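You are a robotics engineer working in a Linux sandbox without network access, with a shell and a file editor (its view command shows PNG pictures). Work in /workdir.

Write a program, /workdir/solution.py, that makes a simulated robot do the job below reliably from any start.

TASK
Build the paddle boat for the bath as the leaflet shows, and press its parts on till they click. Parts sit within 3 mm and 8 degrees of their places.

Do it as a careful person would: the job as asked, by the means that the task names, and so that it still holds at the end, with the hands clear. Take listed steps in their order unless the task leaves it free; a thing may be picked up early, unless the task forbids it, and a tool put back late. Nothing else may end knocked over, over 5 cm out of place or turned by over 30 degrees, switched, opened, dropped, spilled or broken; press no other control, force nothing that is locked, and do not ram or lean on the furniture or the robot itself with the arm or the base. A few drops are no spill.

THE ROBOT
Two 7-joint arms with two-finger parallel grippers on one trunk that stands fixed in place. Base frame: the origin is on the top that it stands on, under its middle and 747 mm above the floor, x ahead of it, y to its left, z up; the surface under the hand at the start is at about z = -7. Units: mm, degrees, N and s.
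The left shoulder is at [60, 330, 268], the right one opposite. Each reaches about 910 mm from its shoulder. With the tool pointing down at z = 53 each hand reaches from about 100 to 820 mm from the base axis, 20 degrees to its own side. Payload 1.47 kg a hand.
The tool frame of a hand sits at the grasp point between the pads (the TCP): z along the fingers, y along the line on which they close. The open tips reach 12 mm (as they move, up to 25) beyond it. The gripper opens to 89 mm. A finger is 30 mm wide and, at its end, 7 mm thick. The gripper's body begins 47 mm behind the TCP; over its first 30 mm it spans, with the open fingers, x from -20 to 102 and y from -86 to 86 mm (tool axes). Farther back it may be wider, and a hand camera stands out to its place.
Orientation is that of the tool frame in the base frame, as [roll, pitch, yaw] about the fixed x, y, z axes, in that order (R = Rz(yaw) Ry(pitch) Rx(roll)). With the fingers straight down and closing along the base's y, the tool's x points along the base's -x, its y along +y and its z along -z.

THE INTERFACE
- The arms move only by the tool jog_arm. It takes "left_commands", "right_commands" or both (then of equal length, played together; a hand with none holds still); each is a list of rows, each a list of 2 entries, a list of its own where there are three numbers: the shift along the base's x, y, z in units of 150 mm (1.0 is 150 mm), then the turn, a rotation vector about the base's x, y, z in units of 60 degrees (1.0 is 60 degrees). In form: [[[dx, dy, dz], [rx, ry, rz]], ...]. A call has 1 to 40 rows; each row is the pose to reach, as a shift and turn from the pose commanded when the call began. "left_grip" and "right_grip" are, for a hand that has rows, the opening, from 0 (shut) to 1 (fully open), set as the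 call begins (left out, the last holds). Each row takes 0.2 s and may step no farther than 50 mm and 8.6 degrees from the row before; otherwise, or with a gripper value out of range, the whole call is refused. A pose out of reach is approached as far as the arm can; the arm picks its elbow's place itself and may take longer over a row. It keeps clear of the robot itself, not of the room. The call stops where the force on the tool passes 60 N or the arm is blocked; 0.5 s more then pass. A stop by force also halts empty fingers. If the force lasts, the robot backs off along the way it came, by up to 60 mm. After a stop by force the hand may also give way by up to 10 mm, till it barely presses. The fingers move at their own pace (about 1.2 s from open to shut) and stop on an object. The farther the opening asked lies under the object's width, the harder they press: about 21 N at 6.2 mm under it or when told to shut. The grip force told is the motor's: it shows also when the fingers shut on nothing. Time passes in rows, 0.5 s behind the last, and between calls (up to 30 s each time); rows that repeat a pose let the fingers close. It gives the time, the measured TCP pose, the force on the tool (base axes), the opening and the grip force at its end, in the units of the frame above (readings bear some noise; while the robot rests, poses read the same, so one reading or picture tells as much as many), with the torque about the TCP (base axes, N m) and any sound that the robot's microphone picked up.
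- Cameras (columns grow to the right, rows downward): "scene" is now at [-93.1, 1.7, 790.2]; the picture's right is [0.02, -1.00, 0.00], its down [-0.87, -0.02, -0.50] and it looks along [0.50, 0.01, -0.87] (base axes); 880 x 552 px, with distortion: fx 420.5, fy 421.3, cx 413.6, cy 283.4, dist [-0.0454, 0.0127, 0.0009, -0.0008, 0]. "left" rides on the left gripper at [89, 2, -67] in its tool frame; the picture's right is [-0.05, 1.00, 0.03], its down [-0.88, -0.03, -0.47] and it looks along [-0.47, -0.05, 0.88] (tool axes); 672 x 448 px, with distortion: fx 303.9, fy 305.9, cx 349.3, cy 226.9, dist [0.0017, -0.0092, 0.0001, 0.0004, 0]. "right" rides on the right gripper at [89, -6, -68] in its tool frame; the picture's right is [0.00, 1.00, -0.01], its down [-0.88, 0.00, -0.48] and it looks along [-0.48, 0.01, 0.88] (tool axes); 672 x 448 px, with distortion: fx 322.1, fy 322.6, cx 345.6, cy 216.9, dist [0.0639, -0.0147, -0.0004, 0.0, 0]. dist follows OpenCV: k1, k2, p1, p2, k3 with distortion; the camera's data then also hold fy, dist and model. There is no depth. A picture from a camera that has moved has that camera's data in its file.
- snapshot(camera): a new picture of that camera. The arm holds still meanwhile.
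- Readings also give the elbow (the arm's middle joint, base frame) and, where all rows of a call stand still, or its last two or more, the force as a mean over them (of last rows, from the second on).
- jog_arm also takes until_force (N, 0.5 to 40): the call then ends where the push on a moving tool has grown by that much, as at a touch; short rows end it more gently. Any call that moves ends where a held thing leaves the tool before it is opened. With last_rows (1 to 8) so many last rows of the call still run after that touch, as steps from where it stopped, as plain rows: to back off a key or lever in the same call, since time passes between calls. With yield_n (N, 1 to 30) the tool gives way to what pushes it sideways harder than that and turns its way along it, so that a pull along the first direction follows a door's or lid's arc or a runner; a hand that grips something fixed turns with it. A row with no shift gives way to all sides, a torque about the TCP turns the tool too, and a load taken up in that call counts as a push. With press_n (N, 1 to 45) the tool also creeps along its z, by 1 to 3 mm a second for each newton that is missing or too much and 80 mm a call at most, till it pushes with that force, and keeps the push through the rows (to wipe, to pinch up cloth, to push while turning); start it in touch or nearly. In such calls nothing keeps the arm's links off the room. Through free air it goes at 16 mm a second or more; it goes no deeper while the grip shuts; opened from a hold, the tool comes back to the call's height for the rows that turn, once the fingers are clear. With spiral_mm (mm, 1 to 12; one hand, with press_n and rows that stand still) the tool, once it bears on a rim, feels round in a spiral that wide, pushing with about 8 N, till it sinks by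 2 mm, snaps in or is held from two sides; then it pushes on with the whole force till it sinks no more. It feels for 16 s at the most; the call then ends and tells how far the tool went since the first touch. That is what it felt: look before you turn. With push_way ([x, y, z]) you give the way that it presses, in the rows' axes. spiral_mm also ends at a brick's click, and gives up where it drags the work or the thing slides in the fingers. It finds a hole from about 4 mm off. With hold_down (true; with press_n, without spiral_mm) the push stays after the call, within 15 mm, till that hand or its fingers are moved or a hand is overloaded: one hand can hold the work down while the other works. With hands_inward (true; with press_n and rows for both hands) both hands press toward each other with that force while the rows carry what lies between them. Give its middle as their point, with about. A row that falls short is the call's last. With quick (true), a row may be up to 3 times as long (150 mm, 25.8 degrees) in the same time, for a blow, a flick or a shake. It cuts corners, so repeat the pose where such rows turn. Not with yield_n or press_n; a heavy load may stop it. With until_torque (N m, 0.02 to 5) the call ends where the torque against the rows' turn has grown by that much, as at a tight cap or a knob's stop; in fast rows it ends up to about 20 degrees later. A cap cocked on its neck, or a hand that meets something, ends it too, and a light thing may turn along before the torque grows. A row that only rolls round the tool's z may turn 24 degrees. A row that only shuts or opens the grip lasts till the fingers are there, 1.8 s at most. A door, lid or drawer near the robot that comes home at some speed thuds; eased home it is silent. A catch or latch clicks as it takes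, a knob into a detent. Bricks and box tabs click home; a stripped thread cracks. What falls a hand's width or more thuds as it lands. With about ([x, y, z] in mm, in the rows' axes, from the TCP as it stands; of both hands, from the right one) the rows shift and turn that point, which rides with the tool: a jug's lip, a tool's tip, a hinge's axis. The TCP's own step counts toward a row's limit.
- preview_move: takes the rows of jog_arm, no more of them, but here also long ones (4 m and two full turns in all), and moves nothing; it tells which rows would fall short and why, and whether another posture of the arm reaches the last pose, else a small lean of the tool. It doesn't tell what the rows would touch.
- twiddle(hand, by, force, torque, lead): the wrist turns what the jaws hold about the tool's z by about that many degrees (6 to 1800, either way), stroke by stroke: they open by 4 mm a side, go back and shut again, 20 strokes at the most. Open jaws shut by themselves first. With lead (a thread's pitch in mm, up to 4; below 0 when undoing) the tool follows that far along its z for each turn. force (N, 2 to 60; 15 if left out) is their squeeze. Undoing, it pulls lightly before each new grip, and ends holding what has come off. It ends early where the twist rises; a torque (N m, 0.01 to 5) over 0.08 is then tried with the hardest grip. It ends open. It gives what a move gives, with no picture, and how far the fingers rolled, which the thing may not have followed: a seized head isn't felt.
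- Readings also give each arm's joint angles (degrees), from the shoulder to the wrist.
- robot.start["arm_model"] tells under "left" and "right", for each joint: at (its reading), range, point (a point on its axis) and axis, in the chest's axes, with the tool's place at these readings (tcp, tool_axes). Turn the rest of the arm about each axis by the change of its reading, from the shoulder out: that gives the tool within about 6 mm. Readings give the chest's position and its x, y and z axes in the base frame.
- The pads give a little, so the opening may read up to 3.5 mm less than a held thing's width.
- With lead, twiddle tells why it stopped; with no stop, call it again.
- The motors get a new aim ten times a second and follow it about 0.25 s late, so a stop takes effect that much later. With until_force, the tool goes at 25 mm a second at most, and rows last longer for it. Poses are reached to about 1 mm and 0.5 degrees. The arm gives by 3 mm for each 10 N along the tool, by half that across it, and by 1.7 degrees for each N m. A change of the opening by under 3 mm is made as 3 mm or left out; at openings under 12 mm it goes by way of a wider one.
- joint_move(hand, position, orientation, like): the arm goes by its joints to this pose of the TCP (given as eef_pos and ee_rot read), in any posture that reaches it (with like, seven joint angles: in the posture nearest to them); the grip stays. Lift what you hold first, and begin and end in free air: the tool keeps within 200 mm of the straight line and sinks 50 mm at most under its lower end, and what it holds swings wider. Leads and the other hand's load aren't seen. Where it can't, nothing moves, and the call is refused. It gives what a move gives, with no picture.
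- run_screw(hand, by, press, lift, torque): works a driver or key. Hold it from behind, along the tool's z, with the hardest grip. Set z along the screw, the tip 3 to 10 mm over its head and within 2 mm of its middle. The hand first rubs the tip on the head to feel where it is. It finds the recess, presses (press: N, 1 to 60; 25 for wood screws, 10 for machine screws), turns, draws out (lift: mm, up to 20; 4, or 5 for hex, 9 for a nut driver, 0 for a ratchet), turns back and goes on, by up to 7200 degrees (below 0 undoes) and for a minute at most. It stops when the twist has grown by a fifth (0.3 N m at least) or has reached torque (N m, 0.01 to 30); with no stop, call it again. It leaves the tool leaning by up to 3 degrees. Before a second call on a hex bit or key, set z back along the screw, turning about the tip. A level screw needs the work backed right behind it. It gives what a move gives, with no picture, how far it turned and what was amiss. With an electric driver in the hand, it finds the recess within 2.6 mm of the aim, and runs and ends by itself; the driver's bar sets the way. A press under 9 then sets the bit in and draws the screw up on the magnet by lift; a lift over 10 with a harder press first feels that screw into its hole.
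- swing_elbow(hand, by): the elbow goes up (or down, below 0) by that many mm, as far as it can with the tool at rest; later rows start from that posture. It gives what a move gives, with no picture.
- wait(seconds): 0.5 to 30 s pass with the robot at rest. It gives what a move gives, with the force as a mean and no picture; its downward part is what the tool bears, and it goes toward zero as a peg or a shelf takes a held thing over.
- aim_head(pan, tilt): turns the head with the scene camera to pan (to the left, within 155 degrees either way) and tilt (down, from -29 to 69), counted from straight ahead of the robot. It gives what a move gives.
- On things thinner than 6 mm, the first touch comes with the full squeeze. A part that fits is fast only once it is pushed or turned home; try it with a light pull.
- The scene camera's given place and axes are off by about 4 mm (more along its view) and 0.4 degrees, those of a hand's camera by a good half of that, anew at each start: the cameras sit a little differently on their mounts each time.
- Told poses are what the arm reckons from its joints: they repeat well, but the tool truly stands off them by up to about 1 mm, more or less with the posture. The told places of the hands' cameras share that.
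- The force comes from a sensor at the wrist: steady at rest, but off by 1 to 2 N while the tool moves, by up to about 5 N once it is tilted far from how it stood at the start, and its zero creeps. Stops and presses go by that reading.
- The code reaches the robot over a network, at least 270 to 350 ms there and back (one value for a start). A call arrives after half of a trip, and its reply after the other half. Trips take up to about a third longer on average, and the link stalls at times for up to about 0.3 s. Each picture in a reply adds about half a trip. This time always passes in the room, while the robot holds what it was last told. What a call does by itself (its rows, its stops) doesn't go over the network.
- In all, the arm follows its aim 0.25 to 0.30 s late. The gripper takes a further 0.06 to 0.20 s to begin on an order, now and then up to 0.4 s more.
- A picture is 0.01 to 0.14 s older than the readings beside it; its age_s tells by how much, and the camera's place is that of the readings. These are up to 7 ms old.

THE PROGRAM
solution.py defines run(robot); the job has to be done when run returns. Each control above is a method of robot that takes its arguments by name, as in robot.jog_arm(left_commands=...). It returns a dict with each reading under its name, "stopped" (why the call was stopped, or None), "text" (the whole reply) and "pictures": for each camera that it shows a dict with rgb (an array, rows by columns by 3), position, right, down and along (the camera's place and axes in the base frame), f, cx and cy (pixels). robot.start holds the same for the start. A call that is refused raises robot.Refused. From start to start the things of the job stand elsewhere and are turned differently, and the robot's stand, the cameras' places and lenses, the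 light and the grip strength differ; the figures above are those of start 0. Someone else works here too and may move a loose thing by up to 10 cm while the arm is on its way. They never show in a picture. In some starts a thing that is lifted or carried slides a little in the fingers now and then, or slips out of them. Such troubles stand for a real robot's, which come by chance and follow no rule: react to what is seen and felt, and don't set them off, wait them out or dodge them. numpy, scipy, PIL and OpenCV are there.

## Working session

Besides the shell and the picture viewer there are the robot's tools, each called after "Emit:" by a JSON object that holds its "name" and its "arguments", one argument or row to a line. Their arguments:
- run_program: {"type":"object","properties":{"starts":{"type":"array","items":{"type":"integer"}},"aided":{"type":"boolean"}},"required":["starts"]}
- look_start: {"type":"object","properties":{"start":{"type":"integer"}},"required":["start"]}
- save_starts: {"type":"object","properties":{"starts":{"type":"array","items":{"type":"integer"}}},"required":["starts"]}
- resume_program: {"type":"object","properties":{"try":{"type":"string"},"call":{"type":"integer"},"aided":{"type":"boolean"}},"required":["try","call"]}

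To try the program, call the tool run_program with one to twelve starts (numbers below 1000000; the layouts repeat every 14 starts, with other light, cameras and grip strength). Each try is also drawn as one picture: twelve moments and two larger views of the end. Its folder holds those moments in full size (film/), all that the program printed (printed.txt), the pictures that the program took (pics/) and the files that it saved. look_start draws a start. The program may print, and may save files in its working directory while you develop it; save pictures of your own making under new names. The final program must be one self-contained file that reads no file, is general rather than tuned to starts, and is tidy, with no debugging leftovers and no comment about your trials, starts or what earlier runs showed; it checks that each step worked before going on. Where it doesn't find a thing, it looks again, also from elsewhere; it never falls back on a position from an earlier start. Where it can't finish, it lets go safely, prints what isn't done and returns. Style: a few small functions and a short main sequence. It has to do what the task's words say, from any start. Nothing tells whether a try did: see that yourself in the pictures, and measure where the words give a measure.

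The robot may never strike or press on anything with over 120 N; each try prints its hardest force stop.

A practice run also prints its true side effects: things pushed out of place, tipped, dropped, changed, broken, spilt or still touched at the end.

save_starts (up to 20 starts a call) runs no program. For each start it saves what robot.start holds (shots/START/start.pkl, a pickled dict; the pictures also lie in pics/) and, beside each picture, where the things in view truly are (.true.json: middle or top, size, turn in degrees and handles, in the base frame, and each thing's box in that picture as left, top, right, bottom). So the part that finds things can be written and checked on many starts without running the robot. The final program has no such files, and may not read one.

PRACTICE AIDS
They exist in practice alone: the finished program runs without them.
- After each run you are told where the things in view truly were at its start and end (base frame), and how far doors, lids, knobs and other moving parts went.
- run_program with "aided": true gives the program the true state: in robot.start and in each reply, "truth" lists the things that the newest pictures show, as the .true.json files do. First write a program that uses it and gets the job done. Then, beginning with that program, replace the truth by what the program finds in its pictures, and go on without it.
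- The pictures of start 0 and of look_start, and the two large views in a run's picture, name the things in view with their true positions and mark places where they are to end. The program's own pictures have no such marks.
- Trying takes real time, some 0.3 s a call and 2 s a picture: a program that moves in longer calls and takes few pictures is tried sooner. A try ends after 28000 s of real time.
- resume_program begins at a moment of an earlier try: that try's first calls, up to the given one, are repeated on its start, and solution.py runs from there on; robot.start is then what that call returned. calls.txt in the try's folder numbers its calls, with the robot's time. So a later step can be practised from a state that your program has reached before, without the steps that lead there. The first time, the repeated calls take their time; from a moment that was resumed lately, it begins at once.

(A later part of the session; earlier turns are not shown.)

View /workdir/v/a.png

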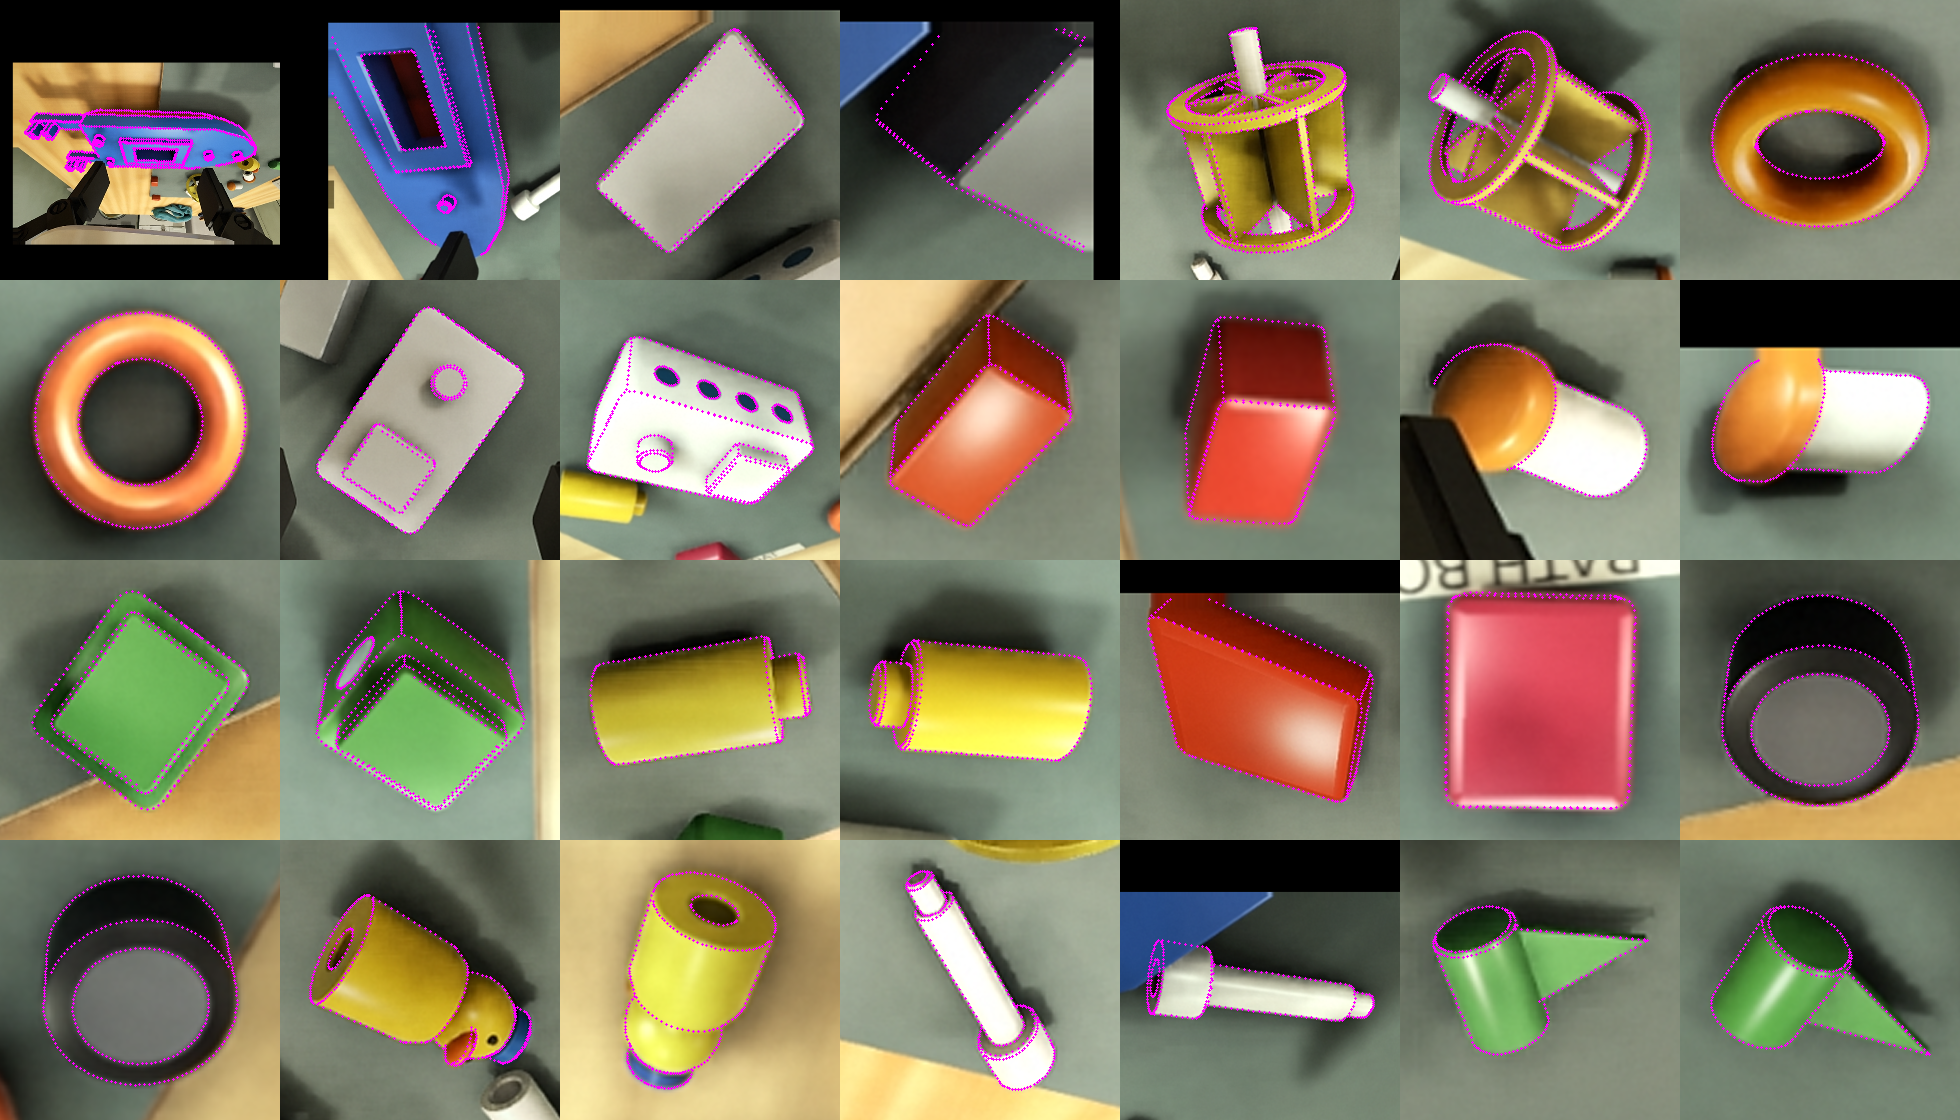

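```bash
cd /workdir && ls -la . src dev && for f in src/*.py; do echo "=== $f"; cat $f; done
```

```text
.:
total 56
drwxr-xr-x  9 agent agent 4096 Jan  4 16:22 .
drwxr-xr-x 22 root  root  4096 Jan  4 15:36 ..
drwxr-xr-x  2 agent agent 4096 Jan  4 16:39 dev
-rw-r--r--  1 agent agent  648 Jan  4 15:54 mont.py
drwxr-xr-x  2 agent agent 4096 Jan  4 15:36 pics
drwxr-xr-x  9 agent agent 4096 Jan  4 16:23 runs
drwxr-xr-x 39 agent agent 4096 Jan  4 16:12 shots
-rw-r--r--  1 agent agent 6854 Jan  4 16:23 solution.py
drwxr-xr-x  2 agent agent 4096 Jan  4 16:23 src
drwxr-xr-x  3 agent agent 4096 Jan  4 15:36 start0
-rw-r--r--  1 agent agent  707 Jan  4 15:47 truth.py
drwxr-xr-x  2 agent agent 4096 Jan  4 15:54 v

dev:
total 60
drwxr-xr-x 2 agent agent 4096 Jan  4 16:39 .
drwxr-xr-x 9 agent agent 4096 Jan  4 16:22 ..
-rw-r--r-- 1 agent agent 1830 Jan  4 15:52 base0.py
-rw-r--r-- 1 agent agent 1045 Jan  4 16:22 common.py
-rw-r--r-- 1 agent agent  545 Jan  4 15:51 e1.py
-rw-r--r-- 1 agent agent 1133 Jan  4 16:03 e2.py
-rw-r--r-- 1 agent agent 2703 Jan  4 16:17 e3.py
-rw-r--r-- 1 agent agent 2022 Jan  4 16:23 e4.py
-rw-r--r-- 1 agent agent 3805 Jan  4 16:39 measure.py
-rw-r--r-- 1 agent agent 4026 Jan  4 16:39 pm.py
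-rw-r--r-- 1 agent agent 1251 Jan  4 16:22 t1.py
-rw-r--r-- 1 agent agent 1018 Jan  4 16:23 t2.py
-rw-r--r-- 1 agent agent 2957 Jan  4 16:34 t3.py
-rw-r--r-- 1 agent agent 1432 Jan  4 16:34 t4.py
-rw-r--r-- 1 agent agent 1818 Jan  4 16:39 t5.py

src:
total 32
drwxr-xr-x 2 agent agent 4096 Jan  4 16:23 .
drwxr-xr-x 9 agent agent 4096 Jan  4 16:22 ..
-rw-r--r-- 1 agent agent 1531 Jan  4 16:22 a_geometry.py
-rw-r--r-- 1 agent agent 4472 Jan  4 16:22 b_shapes.py
-rw-r--r-- 1 agent agent 7246 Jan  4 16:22 d_views.py
-rw-r--r-- 1 agent agent 3301 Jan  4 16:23 f_arm.py
=== src/a_geometry.py
"""Builds the paddle boat: finds each part by its shape, stands it up if need be, and presses it on.

Lengths are in mm. A pose is a 4x4 matrix. A part's origin is under its middle, with z up as it is
fitted and x toward the bow.
"""
import itertools

import cv2
import numpy as np
from scipy import ndimage
from scipy.spatial import cKDTree
from scipy.spatial.transform import Rotation

HANDS = ("left", "right")
UP = np.array([0.0, 0.0, 1.0])


class Failed(Exception):
    """A step did not work."""


# ---------------------------------------------------------------- poses

def unit(v):
    v = np.asarray(v, float)
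    return v / np.maximum(np.linalg.norm(v, axis=-1, keepdims=True), 1e-9)


def pose(place=(0, 0, 0), turn=(0, 0, 0)):
    """The pose at a place, turned by a rotation vector in degrees."""
    out = np.eye(4)
    out[:3, :3] = cv2.Rodrigues(np.radians(np.asarray(turn, float)))[0]
    out[:3, 3] = place
    return out


def yawed(angle):
    return pose(turn=(0, 0, angle))


def apply(at, points):
    return np.asarray(points, float) @ at[:3, :3].T + at[:3, 3]


def between(a, b):
    """The shift and the turn that lead from pose a to pose b."""
    turn = Rotation.from_matrix(b[:3, :3] @ a[:3, :3].T).as_rotvec(degrees=True)
    return b[:3, 3] - a[:3, 3], turn


def apart(a, b):
    return tuple(np.linalg.norm(v) for v in between(a, b))


def lean(at):
    """Degrees between a pose's z and the vertical."""
    return np.degrees(np.arccos(np.clip(at[..., 2, 2], -1, 1)))


inverse = np.linalg.inv
=== src/b_shapes.py


# ---------------------------------------------------------------- shapes

BLUE, RED, ORANGE, YELLOW, GREEN, WHITE, GREY, BLACK, BOARD, WOOD, ANY = range(11)


def loft(core, out, profile, colour):
    """A solid as a stack of rings; each step of the profile is (offset, z) or (offset, z, colour).

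    A profile that ends where it began is a hoop; any other gets flat ends.
    """
    rings = [np.c_[core + out * step[0], np.full(len(out), step[1])] for step in profile]
    colours = [step[2] if len(step) > 2 else colour for step in profile]
    if profile[0] == profile[-1]:
        return np.array(rings), colours[1:]
    ends = [np.broadcast_to(ring.mean(0), ring.shape) for ring in (rings[0], rings[-1])]
    return np.array([ends[0], *rings, ends[1]]), colours + colours[-1:]


def circle(degrees):
    return np.c_[np.cos(np.radians(degrees)), np.sin(np.radians(degrees))]


def lathe(profile, colour, x=0, y=0):
    return loft(np.array([x, y]), circle(np.arange(0, 360, 12)), profile, colour)


def block(length, width, profile, colour, corner=1.0, x=0, y=0):
    signs = np.repeat([[1, 1], [-1, 1], [-1, -1], [1, -1]], 3, 0)
    out = circle(np.add.outer([0, 90, 180, 270], [0, 45, 90]).ravel())
    core = signs * [length / 2 - corner, width / 2 - corner] + out * corner + [x, y]
    return loft(core, signs, profile, colour)


def peg(size, low, high, chamfer=1.0):
    return [(size, low), (size, high - chamfer), (size - chamfer, high)]


def socket(size, depth):
    return [(size, depth, ANY), (size, 0, ANY)]


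def arc(radius, z, across, up, degrees):
    return [(round(radius + across * c, 3), round(z + up * s, 3)) for c, s in circle(degrees)]


def moved(solid, place=(0, 0, 0), turn=(0, 0, 0)):
    return apply(pose(place, turn), solid[0]), solid[1]


class Shape:
    """The faces of some solids, with points spread over their edges and their skin."""

    def __init__(self, solids, scale=1.0):
        faces, edges = zip(*(self.mesh(rings * scale, colours) for rings, colours in solids))
        self.faces, self.normals, colours = (np.concatenate(v) for v in zip(*faces))
        start, run, sides, marked = (np.concatenate(v) for v in zip(*edges))
        corners = self.faces.reshape(-1, 3)
        self.middle = (corners.min(0) + corners.max(0)) / 2
        self.radius = np.linalg.norm(corners - self.middle, axis=1).max()
        self.corners = np.unique(corners.round(2), axis=0)
        length = np.linalg.norm(run, axis=1)
        count = np.ceil(length / np.clip(self.radius / 20, 1, 2.5)).astype(int)
        i = np.repeat(np.arange(len(count)), count)
        share = (np.arange(len(i)) - (np.cumsum(count) - count)[i] + 0.5) / count[i]
        self.edge, self.edge_run = start[i] + run[i] * share[:, None], unit(run[i])
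        self.edge_sides, self.edge_marked, self.edge_length = sides[i], marked[i], length[i] / count[i]
        self.edge_sharp = (sides[i, 0] * sides[i, 1]).sum(1) < 0.75
        self.spread_skin(colours)

    @staticmethod
    def mesh(rings, colours):
        ahead = np.roll(rings, -1, 1)
        normals = unit(np.cross(ahead[1:] - rings[:-1], rings[1:] - ahead[:-1]))
        tint = np.repeat(np.array(colours)[:, None], rings.shape[1], 1)
        faces = np.concatenate([np.stack([rings[:-1], ahead[:-1], ahead[1:]], 2),
                                np.stack([rings[:-1], ahead[1:], rings[1:]], 2)]).reshape(-1, 3, 3)
        real = np.linalg.norm(np.cross(faces[:, 1] - faces[:, 0], faces[:, 2] - faces[:, 0]), axis=1) > 1e-3
        own = np.r_[normals, normals].reshape(-1, 3)
        neighbour = np.r_[np.roll(normals, 1, 0), np.roll(normals, 1, 1)].reshape(-1, 3)
        start = np.r_[rings[:-1], rings[:-1]].reshape(-1, 3)
        run = np.r_[ahead[:-1], rings[1:]].reshape(-1, 3) - start
        marked = np.r_[tint != np.roll(tint, 1, 0), np.zeros(tint.shape, bool)].ravel()
        return ((faces[real], own[real], np.r_[tint, tint].ravel()[real]),
                (start, run, np.stack([own, neighbour], 1), marked))

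    def spread_skin(self, colours):
        sides = self.faces[:, 1:] - self.faces[:, :1]
        area = np.cumsum(np.linalg.norm(np.cross(sides[:, 0], sides[:, 1]), axis=1) / 2)
        i = np.searchsorted(area, np.arange(0, area[-1], min(area[-1] / 300, 25)))
        mix = np.random.default_rng(0).dirichlet([1, 1, 1], len(i))
        self.skin = np.einsum("nk,nkj->nj", mix, self.faces[i])
        self.skin_normals, self.skin_colours = self.normals[i], colours[i]
=== src/d_views.py


# ---------------------------------------------------------------- pictures and edge fitting

class View:
    """An undistorted picture with its camera's pose and the things that may hide others in it."""

    def __init__(self, picture):
        self.matrix = np.array([[picture["f"], 0, picture["cx"]],
                                [0, picture.get("fy", picture["f"]), picture["cy"]], [0, 0, 1.0]])
        self.size = np.array(picture["rgb"].shape[1::-1])
        maps = cv2.initUndistortRectifyMap(self.matrix, np.array(picture.get("dist", [0.0] * 5), float),
                                           None, self.matrix, tuple(self.size), cv2.CV_32F)
        self.rgb = cv2.remap(np.ascontiguousarray(picture["rgb"]), *maps, cv2.INTER_CUBIC,
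                             borderMode=cv2.BORDER_REPLICATE)
        self.lab = cv2.GaussianBlur(cv2.cvtColor(np.float32(self.rgb) / 255, cv2.COLOR_RGB2Lab), (0, 0), 0.6)
        self.camera = pose(picture["position"])
        axes = np.c_[picture["right"], picture["down"], picture["along"]]
        self.camera[:3, :3] = Rotation.from_matrix(axes).as_matrix()
        self.open = np.ones(self.rgb.shape[:2], bool)

    @property
    def eye(self):
        return self.camera[:3, 3]

    def project(self, points):
        """Pixels and depths."""
        local = (points - self.eye) @ self.camera[:3, :3] @ self.matrix.T
        depth = np.maximum(local[..., 2], 1.0)
        return local[..., :2] / depth[..., None], depth

    def ground(self, pixels, z):
        """Where the rays of some pixels meet the level z."""
        rays = np.insert(np.asarray(pixels, float), 2, 1, -1) @ inverse(self.matrix).T @ self.camera[:3, :3].T
        return self.eye + rays * (z - self.eye[2]) / np.minimum(rays[..., 2:], -1e-3)

    def read(self, image, pixels):
        at = np.clip(np.rint(pixels), 0, self.size - 1).astype(int)
        return image[at[..., 1], at[..., 0]]

    def shows(self, pixels):
        return ((pixels > 4) & (pixels < self.size - 5)).all(-1) & self.read(self.open, pixels)

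    def hidden(self, points, things):
        """Which points lie behind one of the (shape, pose) pairs."""
        out = np.zeros(len(points), bool)
        for shape, at in things:
            eye = apply(inverse(at), self.eye)
            rays = apply(inverse(at), points) - eye
            near = np.linalg.norm(np.cross(unit(rays), shape.middle - eye), axis=1) < shape.radius
            rays = np.float32(rays[near] - 1.5 * unit(rays[near]))
            faces = shape.faces - eye
            offset = (faces[:, 0] * shape.normals).sum(1)
            front = offset < -1e-6
            behind = rays @ np.float32(shape.normals[front] / offset[front, None]).T > 1
            for k in range(3):
                behind &= rays @ np.float32(unit(np.cross(faces[front, k], faces[front, k - 1]))).T > 0
            out[near] |= behind.any(1)
        return out


def outline(view, shape, at, others=()):
    """The edge points of a shape that show in a view, their normals in the picture, and their weights."""
    facing = np.einsum("nkj,nj->nk", shape.edge_sides, unit(apply(inverse(at), view.eye) - shape.edge))
    rim = facing[:, 0] * facing[:, 1] < 0
    i = np.flatnonzero(rim | ((facing.min(1) > 0.15) & (shape.edge_sharp | shape.edge_marked)))
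    bulge = unit(shape.edge_sides[i].sum(1))
    seen = view.shows(view.project(apply(at, shape.edge[i]))[0])
    seen[seen] = ~view.hidden(apply(at, shape.edge[i] + 0.2 * bulge)[seen], [(shape, at), *others])
    i, bulge = i[seen], bulge[seen]
    pixels = view.project(apply(at, shape.edge[i]))[0]
    run = view.project(apply(at, shape.edge[i] + shape.edge_run[i]))[0] - pixels
    outward = view.project(apply(at, shape.edge[i] + bulge))[0] - pixels
    across = run[:, ::-1] * [1, -1]
    normals = unit(np.where((rim & ~shape.edge_sharp)[i, None], outward, across))
    normals *= np.where((normals * outward).sum(1) < 0, -1, 1)[:, None]
    weights = shape.edge_length[i] * np.abs((across * normals).sum(1))
    return shape.edge[i], normals, weights * np.where((rim | shape.edge_marked)[i], 1, 0.2)


def find_edges(view, pixels, normals, span):
    """For each pixel, how far along its normal the likeliest edge lies, and how clear it is (0 to 1)."""
    steps = np.arange(-span - 1, span + 1.01, 0.5)
    line = pixels[:, None] + steps[:, None] * normals[:, None]
    along = (normals[:, ::-1] * [1, -1])[:, None]
    strips = [cv2.remap(view.lab, np.float32(line + k * along), None, cv2.INTER_CUBIC,
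                        borderMode=cv2.BORDER_REPLICATE) for k in (-1, 0, 1)]
    mean = sum(strips) / 3
    slope = np.linalg.norm(mean[:, 2:] - mean[:, :-2], axis=2)
    sideways = np.linalg.norm(strips[2] - strips[0], axis=2)[:, 2:-2] / 2
    before, here, after = slope[:, :-2], slope[:, 1:-1], slope[:, 2:]
    clear = here ** 2 / (here ** 2 + 9) * ((here >= before) & (here > after) & (sideways < 0.6 * here))
    best = np.arange(len(line)), (clear * here ** 0.3 * np.exp(-(steps[2:-2] / span) ** 2)).argmax(1)
    bend = np.minimum(before[best] + after[best] - 2 * here[best], -1e-6)
    return steps[2:-2][best[1]] + np.clip((before[best] - after[best]) / bend / 4, -0.25, 0.25), clear[best]


def fit(views, shape, at, doubt, others=(), spans=(6, 4, 2.5, 2), frame=None, focus=None):
    """Moves a shape till its edges lie on those of the views; gives its pose and the share that agree.

    doubt: how far it may be off, as shift (3), turn (3) and size (in percent) in the given frame.
    focus: a point of the shape around which the edges count most.
    """
    frame = pose(apply(at, shape.middle)) if frame is None else frame
    local, free = inverse(frame) @ at, np.flatnonzero(doubt)
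    basis = np.eye(7)[free] * np.array(doubt, float)[free, None]

    def placed(x):
        v = x @ basis
        return frame @ pose(v[:3], v[3:6]) @ np.diag([1 + v[6] / 100] * 3 + [1]) @ local

    def misses(x):
        now = placed(x)
        return np.concatenate([(v.project(apply(now, p))[0] * n).sum(1) - aim for v, p, n, aim in pairs])

    x = np.zeros(len(free))
    for span in spans:
        pairs, weights, clarity = [], [], []
        for view in views:
            points, normals, weight = outline(view, shape, placed(x), others)
            if len(points) > 8:
                pixels = view.project(apply(placed(x), points))[0]
                offset, clear = find_edges(view, pixels, normals, span)
                pairs.append((view, points, normals, (pixels * normals).sum(1) + offset))
                weights.append(weight if focus is None else weight / (1 + ((points - focus) ** 2).sum(1) / 900))
                clarity.append(clear)
        if not pairs:
            return at, 0.0
        weights, clarity = np.concatenate(weights), np.concatenate(clarity)
        for _ in range(4):
            miss = misses(x)
            slopes = np.array([(misses(x + d) - miss) / 1e-3 for d in np.eye(len(x)) * 1e-3])
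            trust = 0.3 * weights * clarity / (1 + (miss / (0.35 * span)) ** 2) ** 2
            x = x - np.linalg.solve((slopes * trust) @ slopes.T + np.eye(len(x)), (slopes * trust) @ miss + x)
    return placed(x), np.average(clarity * np.exp(-misses(x) ** 2 / 1.5), weights=weights + 1e-9)
=== src/f_arm.py


# ---------------------------------------------------------------- arm and gripper models

class Arm:
    """Kinematics of one arm, for many postures (in degrees) at once."""

    def __init__(self, model, chest):
        self.zero = np.array(model["at"], float)
        self.low, self.high = np.array(model["range"], float).T + [[5], [-5]]
        self.points = apply(chest, model["point"])
        self.axes = unit(model["axis"]) @ chest[:3, :3].T
        self.tool = pose(model["tcp"])
        self.tool[:3, :3] = Rotation.from_matrix(np.transpose(model["tool_axes"])).as_matrix()
        self.tool = chest @ self.tool
        self.shoulder = self.points[0]

    def forward(self, postures):
        """Tool poses, and the places and axes of the joints."""
        angles = np.radians(np.atleast_2d(postures) - self.zero)[..., None, None]
        turn, shift = np.tile(np.eye(3), (len(angles), 1, 1)), 0
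        points, axes = [], []
        for k, (point, axis) in enumerate(zip(self.points, self.axes)):
            points.append(turn @ point + shift)
            axes.append(turn @ axis)
            spin = np.cross(np.eye(3), axis)
            turn = turn @ (np.eye(3) + np.sin(angles[:, k]) * spin + (1 - np.cos(angles[:, k])) * (spin @ spin))
            shift = points[-1] - turn @ point
        tools = np.tile(np.eye(4), (len(angles), 1, 1))
        tools[:, :3, :3], tools[:, :3, 3] = turn, shift
        return tools @ self.tool, np.stack(points, 1), np.stack(axes, 1)

    def first_guess(self, tools):
        """Elbow-up postures that face the given tool poses."""
        out = tools[:, :3, 3] - 200 * tools[:, :3, 2] - self.shoulder
        postures = np.tile([0.0, 15, 0, 110, 0, 55, 0], (len(tools), 1))
        postures[:, 0] = np.degrees(np.arctan2(out[:, 1], out[:, 0])) * np.sign(self.axes[0, 2])
        now, _, axes = self.forward(postures)
        rest = Rotation.from_matrix(tools[:, :3, :3] @ now[:, :3, :3].transpose(0, 2, 1)).as_quat()
        postures[:, 6] = np.degrees(2 * np.arctan2((rest[:, :3] * axes[:, 6]).sum(1), rest[:, 3]))
        return postures

    def solve(self, tools, postures=None):
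        """Postures for some tool poses, with the elbow up, and by how much they miss."""
        fresh = postures is None
        postures = self.first_guess(tools) if fresh else np.array(np.atleast_2d(postures), float)
        ease = np.array([1, 1, 0.15, 1, 1, 1, 1])
        for damping in np.geomspace(80, 4, 22 if fresh else 10):
            now, points, axes = self.forward(postures)
            twist = np.cross(now[:, :3, :3], tools[:, :3, :3], axis=1).sum(2) / 2
            miss = np.c_[tools[:, :3, 3] - now[:, :3, 3], 300 * twist]
            slopes = np.dstack([np.cross(axes, now[:, None, :3, 3] - points), 300 * axes]) * ease[:, None]
            pull = np.linalg.solve(slopes.transpose(0, 2, 1) @ slopes + damping ** 2 * np.eye(6), miss[..., None])
            postures += np.clip(np.degrees(slopes @ pull)[..., 0] * ease, -25, 25)
            if fresh:
                postures[:, 6] = (postures[:, 6] + 180) % 360 - 180
            postures[:, :6] = np.clip(postures, self.low, self.high)[:, :6]
        beyond = np.abs(postures - np.clip(postures, self.low, self.high)).max(1)
        return postures, np.linalg.norm(miss, axis=1) + 5 * beyond
```

```bash
cd /workdir && cat dev/pm.py dev/common.py dev/measure.py truth.py mont.py
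```

```text
# parametric models for measuring
PM={}
def model(**d):
    def w(f): PM[f.__name__]=(f,d); return f
    return w
@model(deck=36,red=18,xs=-75,x1=60,x2=95,y2=30,x3=118,y3=14,x4=126,W=40,cl=78,cw=45.3,ct=41,cx=0,wl=49.6,ww=25.5,sr=4.7,st=44,vx=-61.5,vy=22,dx=66,mx=103,ay=33,aw=11,a0=19,a1=30,ae=-126,px=-112.5,pd=7.5,pl=6,pw=10,pt=46,ins=6.8,oc=0,ol=8)
def hull(p):
    half=[(p.xs,p.W),(p.x1,p.W),(p.x2,p.y2),(p.x3,p.y3)]
    deck=np.array([(x,-y) for x,y in half]+[(p.x4,0)]+half[::-1])
    out=(deck-[p.oc*10,0])/[p.ol*10,40]
    S=[loft(deck,out,[(-p.ins,0,RED),(0,p.red,RED),(0,p.deck-0.8),(-0.5,p.deck)],BLUE),
       block(p.cl,p.cw,peg(0,p.deck,p.ct,0.8),BLUE,0.3,x=p.cx),block(p.wl,p.ww,[(0,p.ct-0.5),(0,p.ct+0.05)],ANY,x=p.cx)]
    S+=[lathe(peg(p.sr,p.deck,p.st),BLUE,x,y) for x,y in((p.vx,p.vy),(p.vx,-p.vy),(p.dx,0),(p.mx,0))]
    for y in(p.ay,-p.ay):
        S.append(block(-72-p.ae,p.aw,peg(0,p.a0,p.a1,0.6),BLUE,0.5,x=(p.ae-72)/2,y=y))
        S+=[block(p.pl,p.pw,peg(0,p.a1,p.pt),BLUE,0.3,x=p.px+k*p.pd,y=y) for k in(-1,1)]
    return S
@model(L=48.7,W=24.5,H=31,c=1.5)
def ballast(p): return [block(p.L,p.W,[(-1,0)]+peg(0,1,p.H),GREY,p.c)]
@model(L=86,W=53,H=33,c=5,sx=-20,sr=6.5,st=40,bx=22,bl=26,bw=30,bt=39,wz=19,wr=4.5,w1=9,w2=27,ch=1)
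def cabin(p):
    return [block(p.L,p.W,socket(-2.5,10)+peg(0,0,p.H,p.ch),WHITE,p.c),lathe(peg(p.sr,p.H,p.st),WHITE,p.sx),block(p.bl,p.bw,peg(0,p.H,p.bt),WHITE,2,x=p.bx)]+[
      moved(lathe([(p.wr,-p.W/2-0.1),(p.wr,p.W/2+0.1)],ANY),(x,0,p.wz),(90,0,0)) for x in(-p.w2,-p.w1,p.w1,p.w2)]
@model(R=27.6,r=22,y0=19,y1=22,ar=4,al=39,t=2.5,pr=27)
def wheel(p):
    S=[lathe([(p.r,a),(p.R,a),(p.R,b),(p.r,b),(p.r,a)],YELLOW) for a,b in((-p.y1,-p.y0),(p.y0,p.y1))]
    S+=[lathe([(p.ar,-p.al),(p.ar,p.al)],WHITE)]+[moved(block(2*p.pr,p.t,[(0,-p.y0-1),(0,p.y0+1)],YELLOW,0.2),turn=(0,0,a)) for a in(0,60,120)]
    return [moved(s,(0,0,27.6),(90,0,0)) for s in S]
@model(R=16.8,a=4,h=6)
def ring(p): return [lathe(arc(p.R,6,p.a,p.h,np.arange(0,361,20)),ORANGE)]
@model(L=27,W=16,H=15,c=1.5,ch=1)
def clip(p): return [block(p.L,p.W,socket(-2.5,10)+peg(0,0,p.H,p.ch),RED,p.c)]
@model(r=8.5,h=24,R=11.5,h1=28,r2=9,h2=32,r3=4,H=34,sr=5.5)
def vent(p): return [lathe(socket(p.sr,9)+[(p.r,0),(p.r,p.h)],WHITE),lathe([(p.R,p.h),(p.R,p.h1),(p.r2,p.h2),(p.r3,p.H)],ORANGE)]
@model(L=34,W=38,H=26,c=3,bl=26,bw=30,bt=32,wr=6.5,wz=15,ch=1)
def wheelhouse(p): return [block(p.L,p.W,socket(-3.5,7)+peg(0,0,p.H,p.ch),GREEN,p.c),block(p.bl,p.bw,peg(0,p.H,p.bt),GREEN,2),moved(lathe([(p.wr,-p.W/2-0.1),(p.wr,p.W/2+0.1)],ANY),(0,0,p.wz),(90,0,0))]
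@model(r=11.9,h=40,r2=6.5,H=47,sr=7.5)
def stack(p): return [lathe(socket(p.sr,8)+peg(p.r,0,p.h,0.7)+peg(p.r2,p.h,p.H),YELLOW)]
@model(L=40,W=46,H=14,c=3,ch=2.5)
def roof(p): return [block(p.L,p.W,socket(-6.5,7)+peg(0,0,p.H,p.ch),RED,p.c)]
@model(r=14.4,h=13,r2=10,H=15)
def crown(p): return [lathe(socket(7.5,8)+[(p.r,0),(p.r,p.h),(p.r2,p.H),(1,p.H,ANY)],BLACK)]
@model(r=12.4,h=21,r1=9,h1=24,hr=9,hz=31,cr=6,c0=38,H=44,bx=9,bz=29.5,ba=4.5,bb=2.5,sr=5.5)
def duck(p): return [lathe(socket(p.sr,9)+[(p.r,0),(p.r,p.h),(p.r1,p.h1)],YELLOW),lathe(arc(0,p.hz,p.hr,p.hr,np.arange(-60,61,20)),YELLOW),lathe(peg(p.cr,p.c0,p.H),BLUE),lathe(arc(0,p.bz,p.ba,p.bb,np.arange(-75,76,30)),ORANGE,p.bx)]
@model(r=10.3,h=15,r1=6,h1=72,r2=4,H=80,ch=2)
def mast(p): return [lathe(socket(5.5,9)+peg(p.r,0,p.h,p.ch)+[(p.r1,p.h),(p.r1,p.h1)]+peg(p.r2,p.h1,p.H),WHITE)]
@model(r=7.9,H=24,z0=7,z1=23,zt=15,L=30,t=1.2)
def flag(p):
    tri=np.array([(-6,p.z0),(-6,p.z1),(-p.L,p.zt)])
    return [lathe(socket(4.8,9)+peg(p.r,0,p.H,0.7),GREEN),moved(loft(tri,tri*0,[(0,-p.t),(0,p.t)],GREEN),turn=(90,0,0))]
@model(w=44.4,pw=29,pt=12,pc=2.5,t1=2,fw=31,ft=12.5,fc=2,t2=6,t3=7.5,sz=-3)
def fingers(p):
    S=[]
    for k in(1,-1):
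        for wd,tip,c,a,b in((p.pw,p.pt,p.pc,0,p.t1),(p.fw,p.ft,p.fc,p.t1,p.t2),(p.fw,p.sz,0.3,p.t2,p.t3)):
            S.append(moved(block(wd,tip+26,[(0,(a-b)/2),(0,(b-a)/2)],BLACK,c,y=(tip-26)/2),(0,k*(p.w+(a+b)/2),0),(90,0,0)))
    return S
import sys,glob,pickle,types,time
sys.path.insert(0,'/workdir')
from mont import mont
NAMES={'boat hull':'hull','ballast block':'ballast','paddle wheel':'wheel','life ring':'ring','boat cabin':'cabin','axle clip':'clip','deck vent':'vent','wheelhouse':'wheelhouse','smokestack':'stack','wheelhouse roof':'roof','smokestack crown':'crown','duck captain':'duck','boat mast':'mast','boat flag':'flag'}
def draw(view,shape,at,size=300,others=(),text=None):
    pts,n,w=outline(view,shape,at,others); px=view.project(apply(at,pts))[0]
    if len(px)<3: return np.zeros((size,size,3),np.uint8)
    c=(px.min(0)+px.max(0))/2; r=(px.max(0)-px.min(0)).max()*0.6+4; k=size/2/r
    M=np.array([[k,0,size/2-k*c[0]],[0,k,size/2-k*c[1]]])
    im=cv2.warpAffine(view.rgb[...,::-1].copy(),M,(size,size),flags=cv2.INTER_CUBIC)
    for p in px*k+M[:,2]: cv2.circle(im,(int(round(p[0])),int(round(p[1]))),1 if size>250 else 0,(255,0,255),-1)
    if text: cv2.putText(im,text,(2,12),0,0.4,(0,0,0),3); cv2.putText(im,text,(2,12),0,0.4,(255,255,255),1)
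    return im
for f in('src/a_geometry.py','src/b_shapes.py','src/d_views.py','dev/pm.py','dev/common.py'): exec(open('/workdir/'+f).read())
NS=types.SimpleNamespace
def verts(solids):
    a=[];b=[]
    for r,c in solids:
        _,(st,run,_,_)=Shape.mesh(r,c); a.append(st); b.append(run)
    return np.concatenate(a),np.concatenate(b)
def shapefit(name,sets,iters=(4,3,2,2,2),sig=1.0,fixed=(),camsig=0.6):
    """sets: list of [views, pose, scale]; per-set pose free, per-view camera shift"""
    f,d0=PM[name]; keys=[k for k in d0 if k not in fixed]; d=dict(d0)
    nv=sum(len(s[0]) for s in sets); shift=np.zeros((nv,3))
    for span in iters:
        sol=f(NS(**d)); sh=Shape(sol); st,run=verts(sol)
        length=np.linalg.norm(run,axis=1); count=np.ceil(length/np.clip(sh.radius/20,1,2.5)).astype(int); I=np.repeat(np.arange(len(count)),count); share=(np.arange(len(I))-(np.cumsum(count)-count)[I]+.5)/count[I]
        D=[]
        for k in keys:
            a,b=verts(f(NS(**{**d,k:d[k]+0.1}))); D.append(((a-st)[I]+(b-run)[I]*share[:,None]))
        tree=cKDTree(sh.edge); N=len(keys)+6*len(sets)+3*nv; Js=[];rs=[];ws=[]; vi=0
        for si,(views,at,s) in enumerate(sets):
            S=np.diag([s,s,s,1])
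            for v in views:
                A=pose(shift[vi])@at@S
                p,n,w=outline(v,sh,A)
                if len(p)>8:
                    px=v.project(apply(A,p))[0]; off,cl=find_edges(v,px,n,span); idx=tree.query(p)[1]
                    J=np.zeros((len(p),N)); g=lambda P:((v.project(P)[0]-px)*n).sum(1)/0.1
                    for j in range(len(keys)): J[:,j]=g(apply(A,p+D[j][idx]))
                    for j in range(6): e=np.eye(6)[j]*0.1; J[:,len(keys)+6*si+j]=g(apply(pose(shift[vi])@at@pose(e[:3],e[3:])@S,p))
                    for j in range(3): J[:,N-3*nv+3*vi+j]=g(apply(A,p)+np.eye(3)[j]*.1)
                    Js.append(J);rs.append(off);ws.append(w*cl*0.3)
                vi+=1
        J,r,w=map(np.concatenate,(Js,rs,ws)); P=np.r_[[1/sig**2]*len(keys),[0.01]*6*len(sets),[1/camsig**2]*3*nv]; x0=np.r_[[d[k]-d0[k] for k in keys],np.zeros(6*len(sets)),shift.ravel()]; x=np.zeros(N)
        for _ in range(5):
            t=w/(1+((J@x-r)/(0.4*span))**2)**2; H=(J.T*t)@J+np.diag(P); x=np.linalg.solve(H,(J.T*t)@r-P*x0)
        for j,k in enumerate(keys): d[k]+=x[j]
        for si,s in enumerate(sets): e=x[len(keys)+6*si:][:6]; s[1]=s[1]@pose(e[:3],e[3:])
        shift+=x[N-3*nv:].reshape(-1,3)
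    sd=np.sqrt(np.diag(np.linalg.inv(H)))
    print(name,'rms %.2f'%np.sqrt(np.average((J@x-r)**2,weights=t)),', '.join(f'{k}={d[k]:.1f}'+('?' if sd[j]>0.45 else '') for j,k in enumerate(keys)))
    return d,Shape(f(NS(**d))),shift
def toolpose(s,h):
    T=pose(s[h+'_eef_pos']); T[:3,:3]=Rotation.from_euler('xyz',s[h+'_ee_rot'],degrees=True).as_matrix(); return T
FS={('005_start8','right'):[0.96,0.4,-0.05],('008_start2','right'):[-0.75,0.15,3.79],('008_start2','left'):[1.56,-2.12,-2.02]}
def load(run):
    out=[]; s0=pickle.load(open(f"/workdir/shots/{run.split('start')[1]}/start.pkl",'rb'))
    for l in pickle.load(open(f'/workdir/runs/{run}/snaps.pkl','rb')):
        h=l[0]
        if l[2][h+'_gripper_width']<88: continue
        v=View(l[1]['pictures'][h]); mount=inverse(toolpose(s0,h))@View(s0['pictures'][h]).camera
        v.tool=v.camera@inverse(mount); v.mount=pose(-np.array(FS[run,h])+[1.1,0,-2.0])@mount; v.camera=v.tool@v.mount; v.h=h; v.truth=l[1]['truth']
        m=np.ones(v.open.shape,np.uint8)
        for k in(1,-1):
            for box in(((-17,17),(43*k,54*k),(-30,14)),((-15,15),(43*k,80*k),(-55,-24))):
                cv2.fillConvexPoly(m,cv2.convexHull(np.int32(v.project(apply(v.tool,list(itertools.product(*box))))[0])),0)
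        v.open=m>0; out.append(v)
    return out
np.set_printoptions(suppress=True,linewidth=200,precision=2)
import json,pickle,numpy as np,glob
def truth(i):
    out=[]
    for c in ('scene','left','right'):
        for t in json.load(open(f'shots/{i}/pics/000_{c}.true.json'))['things']:
            if not any(o['name']==t['name'] and o.get('centre')==t.get('centre') for o in out): out.append(t)
    return out
if __name__=='__main__':
  for i in [0,1,2,3,4,5,6,7,8,10,11,12,13,15,16]:
    d=pickle.load(open(f'shots/{i}/start.pkl','rb'))
    print('==',i,d['left_eef_pos'],d['left_ee_rot'],d['right_eef_pos'],d['right_ee_rot'],d['head pan, tilt'])
    T=sorted(truth(i),key=lambda t:t['name'])
    print('; '.join(f"{t['name'].replace('boat ','')} {[int(x) for x in t['centre']]} t{t.get('tilt')}" for t in T))
import cv2,numpy as np,sys
def mont(ims,cols,out,scale=1.0,rot=False):
    ims=[cv2.imread(i) if isinstance(i,str) else i for i in ims]
    ims=[cv2.resize(i[::-1,::-1] if rot else i,None,fx=scale,fy=scale,interpolation=cv2.INTER_CUBIC if scale>1 else cv2.INTER_AREA) for i in ims]
    H=max(i.shape[0] for i in ims);W=max(i.shape[1] for i in ims)
    rows=-(-len(ims)//cols); M=np.zeros((rows*H,cols*W,3),np.uint8)
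    for k,i in enumerate(ims): M[k//cols*H:k//cols*H+i.shape[0],k%cols*W:k%cols*W+i.shape[1]]=i
    cv2.imwrite(out,M)
if __name__=='__main__':
    mont(sys.argv[5:],int(sys.argv[2]),sys.argv[1],float(sys.argv[3]),int(sys.argv[4]))
```

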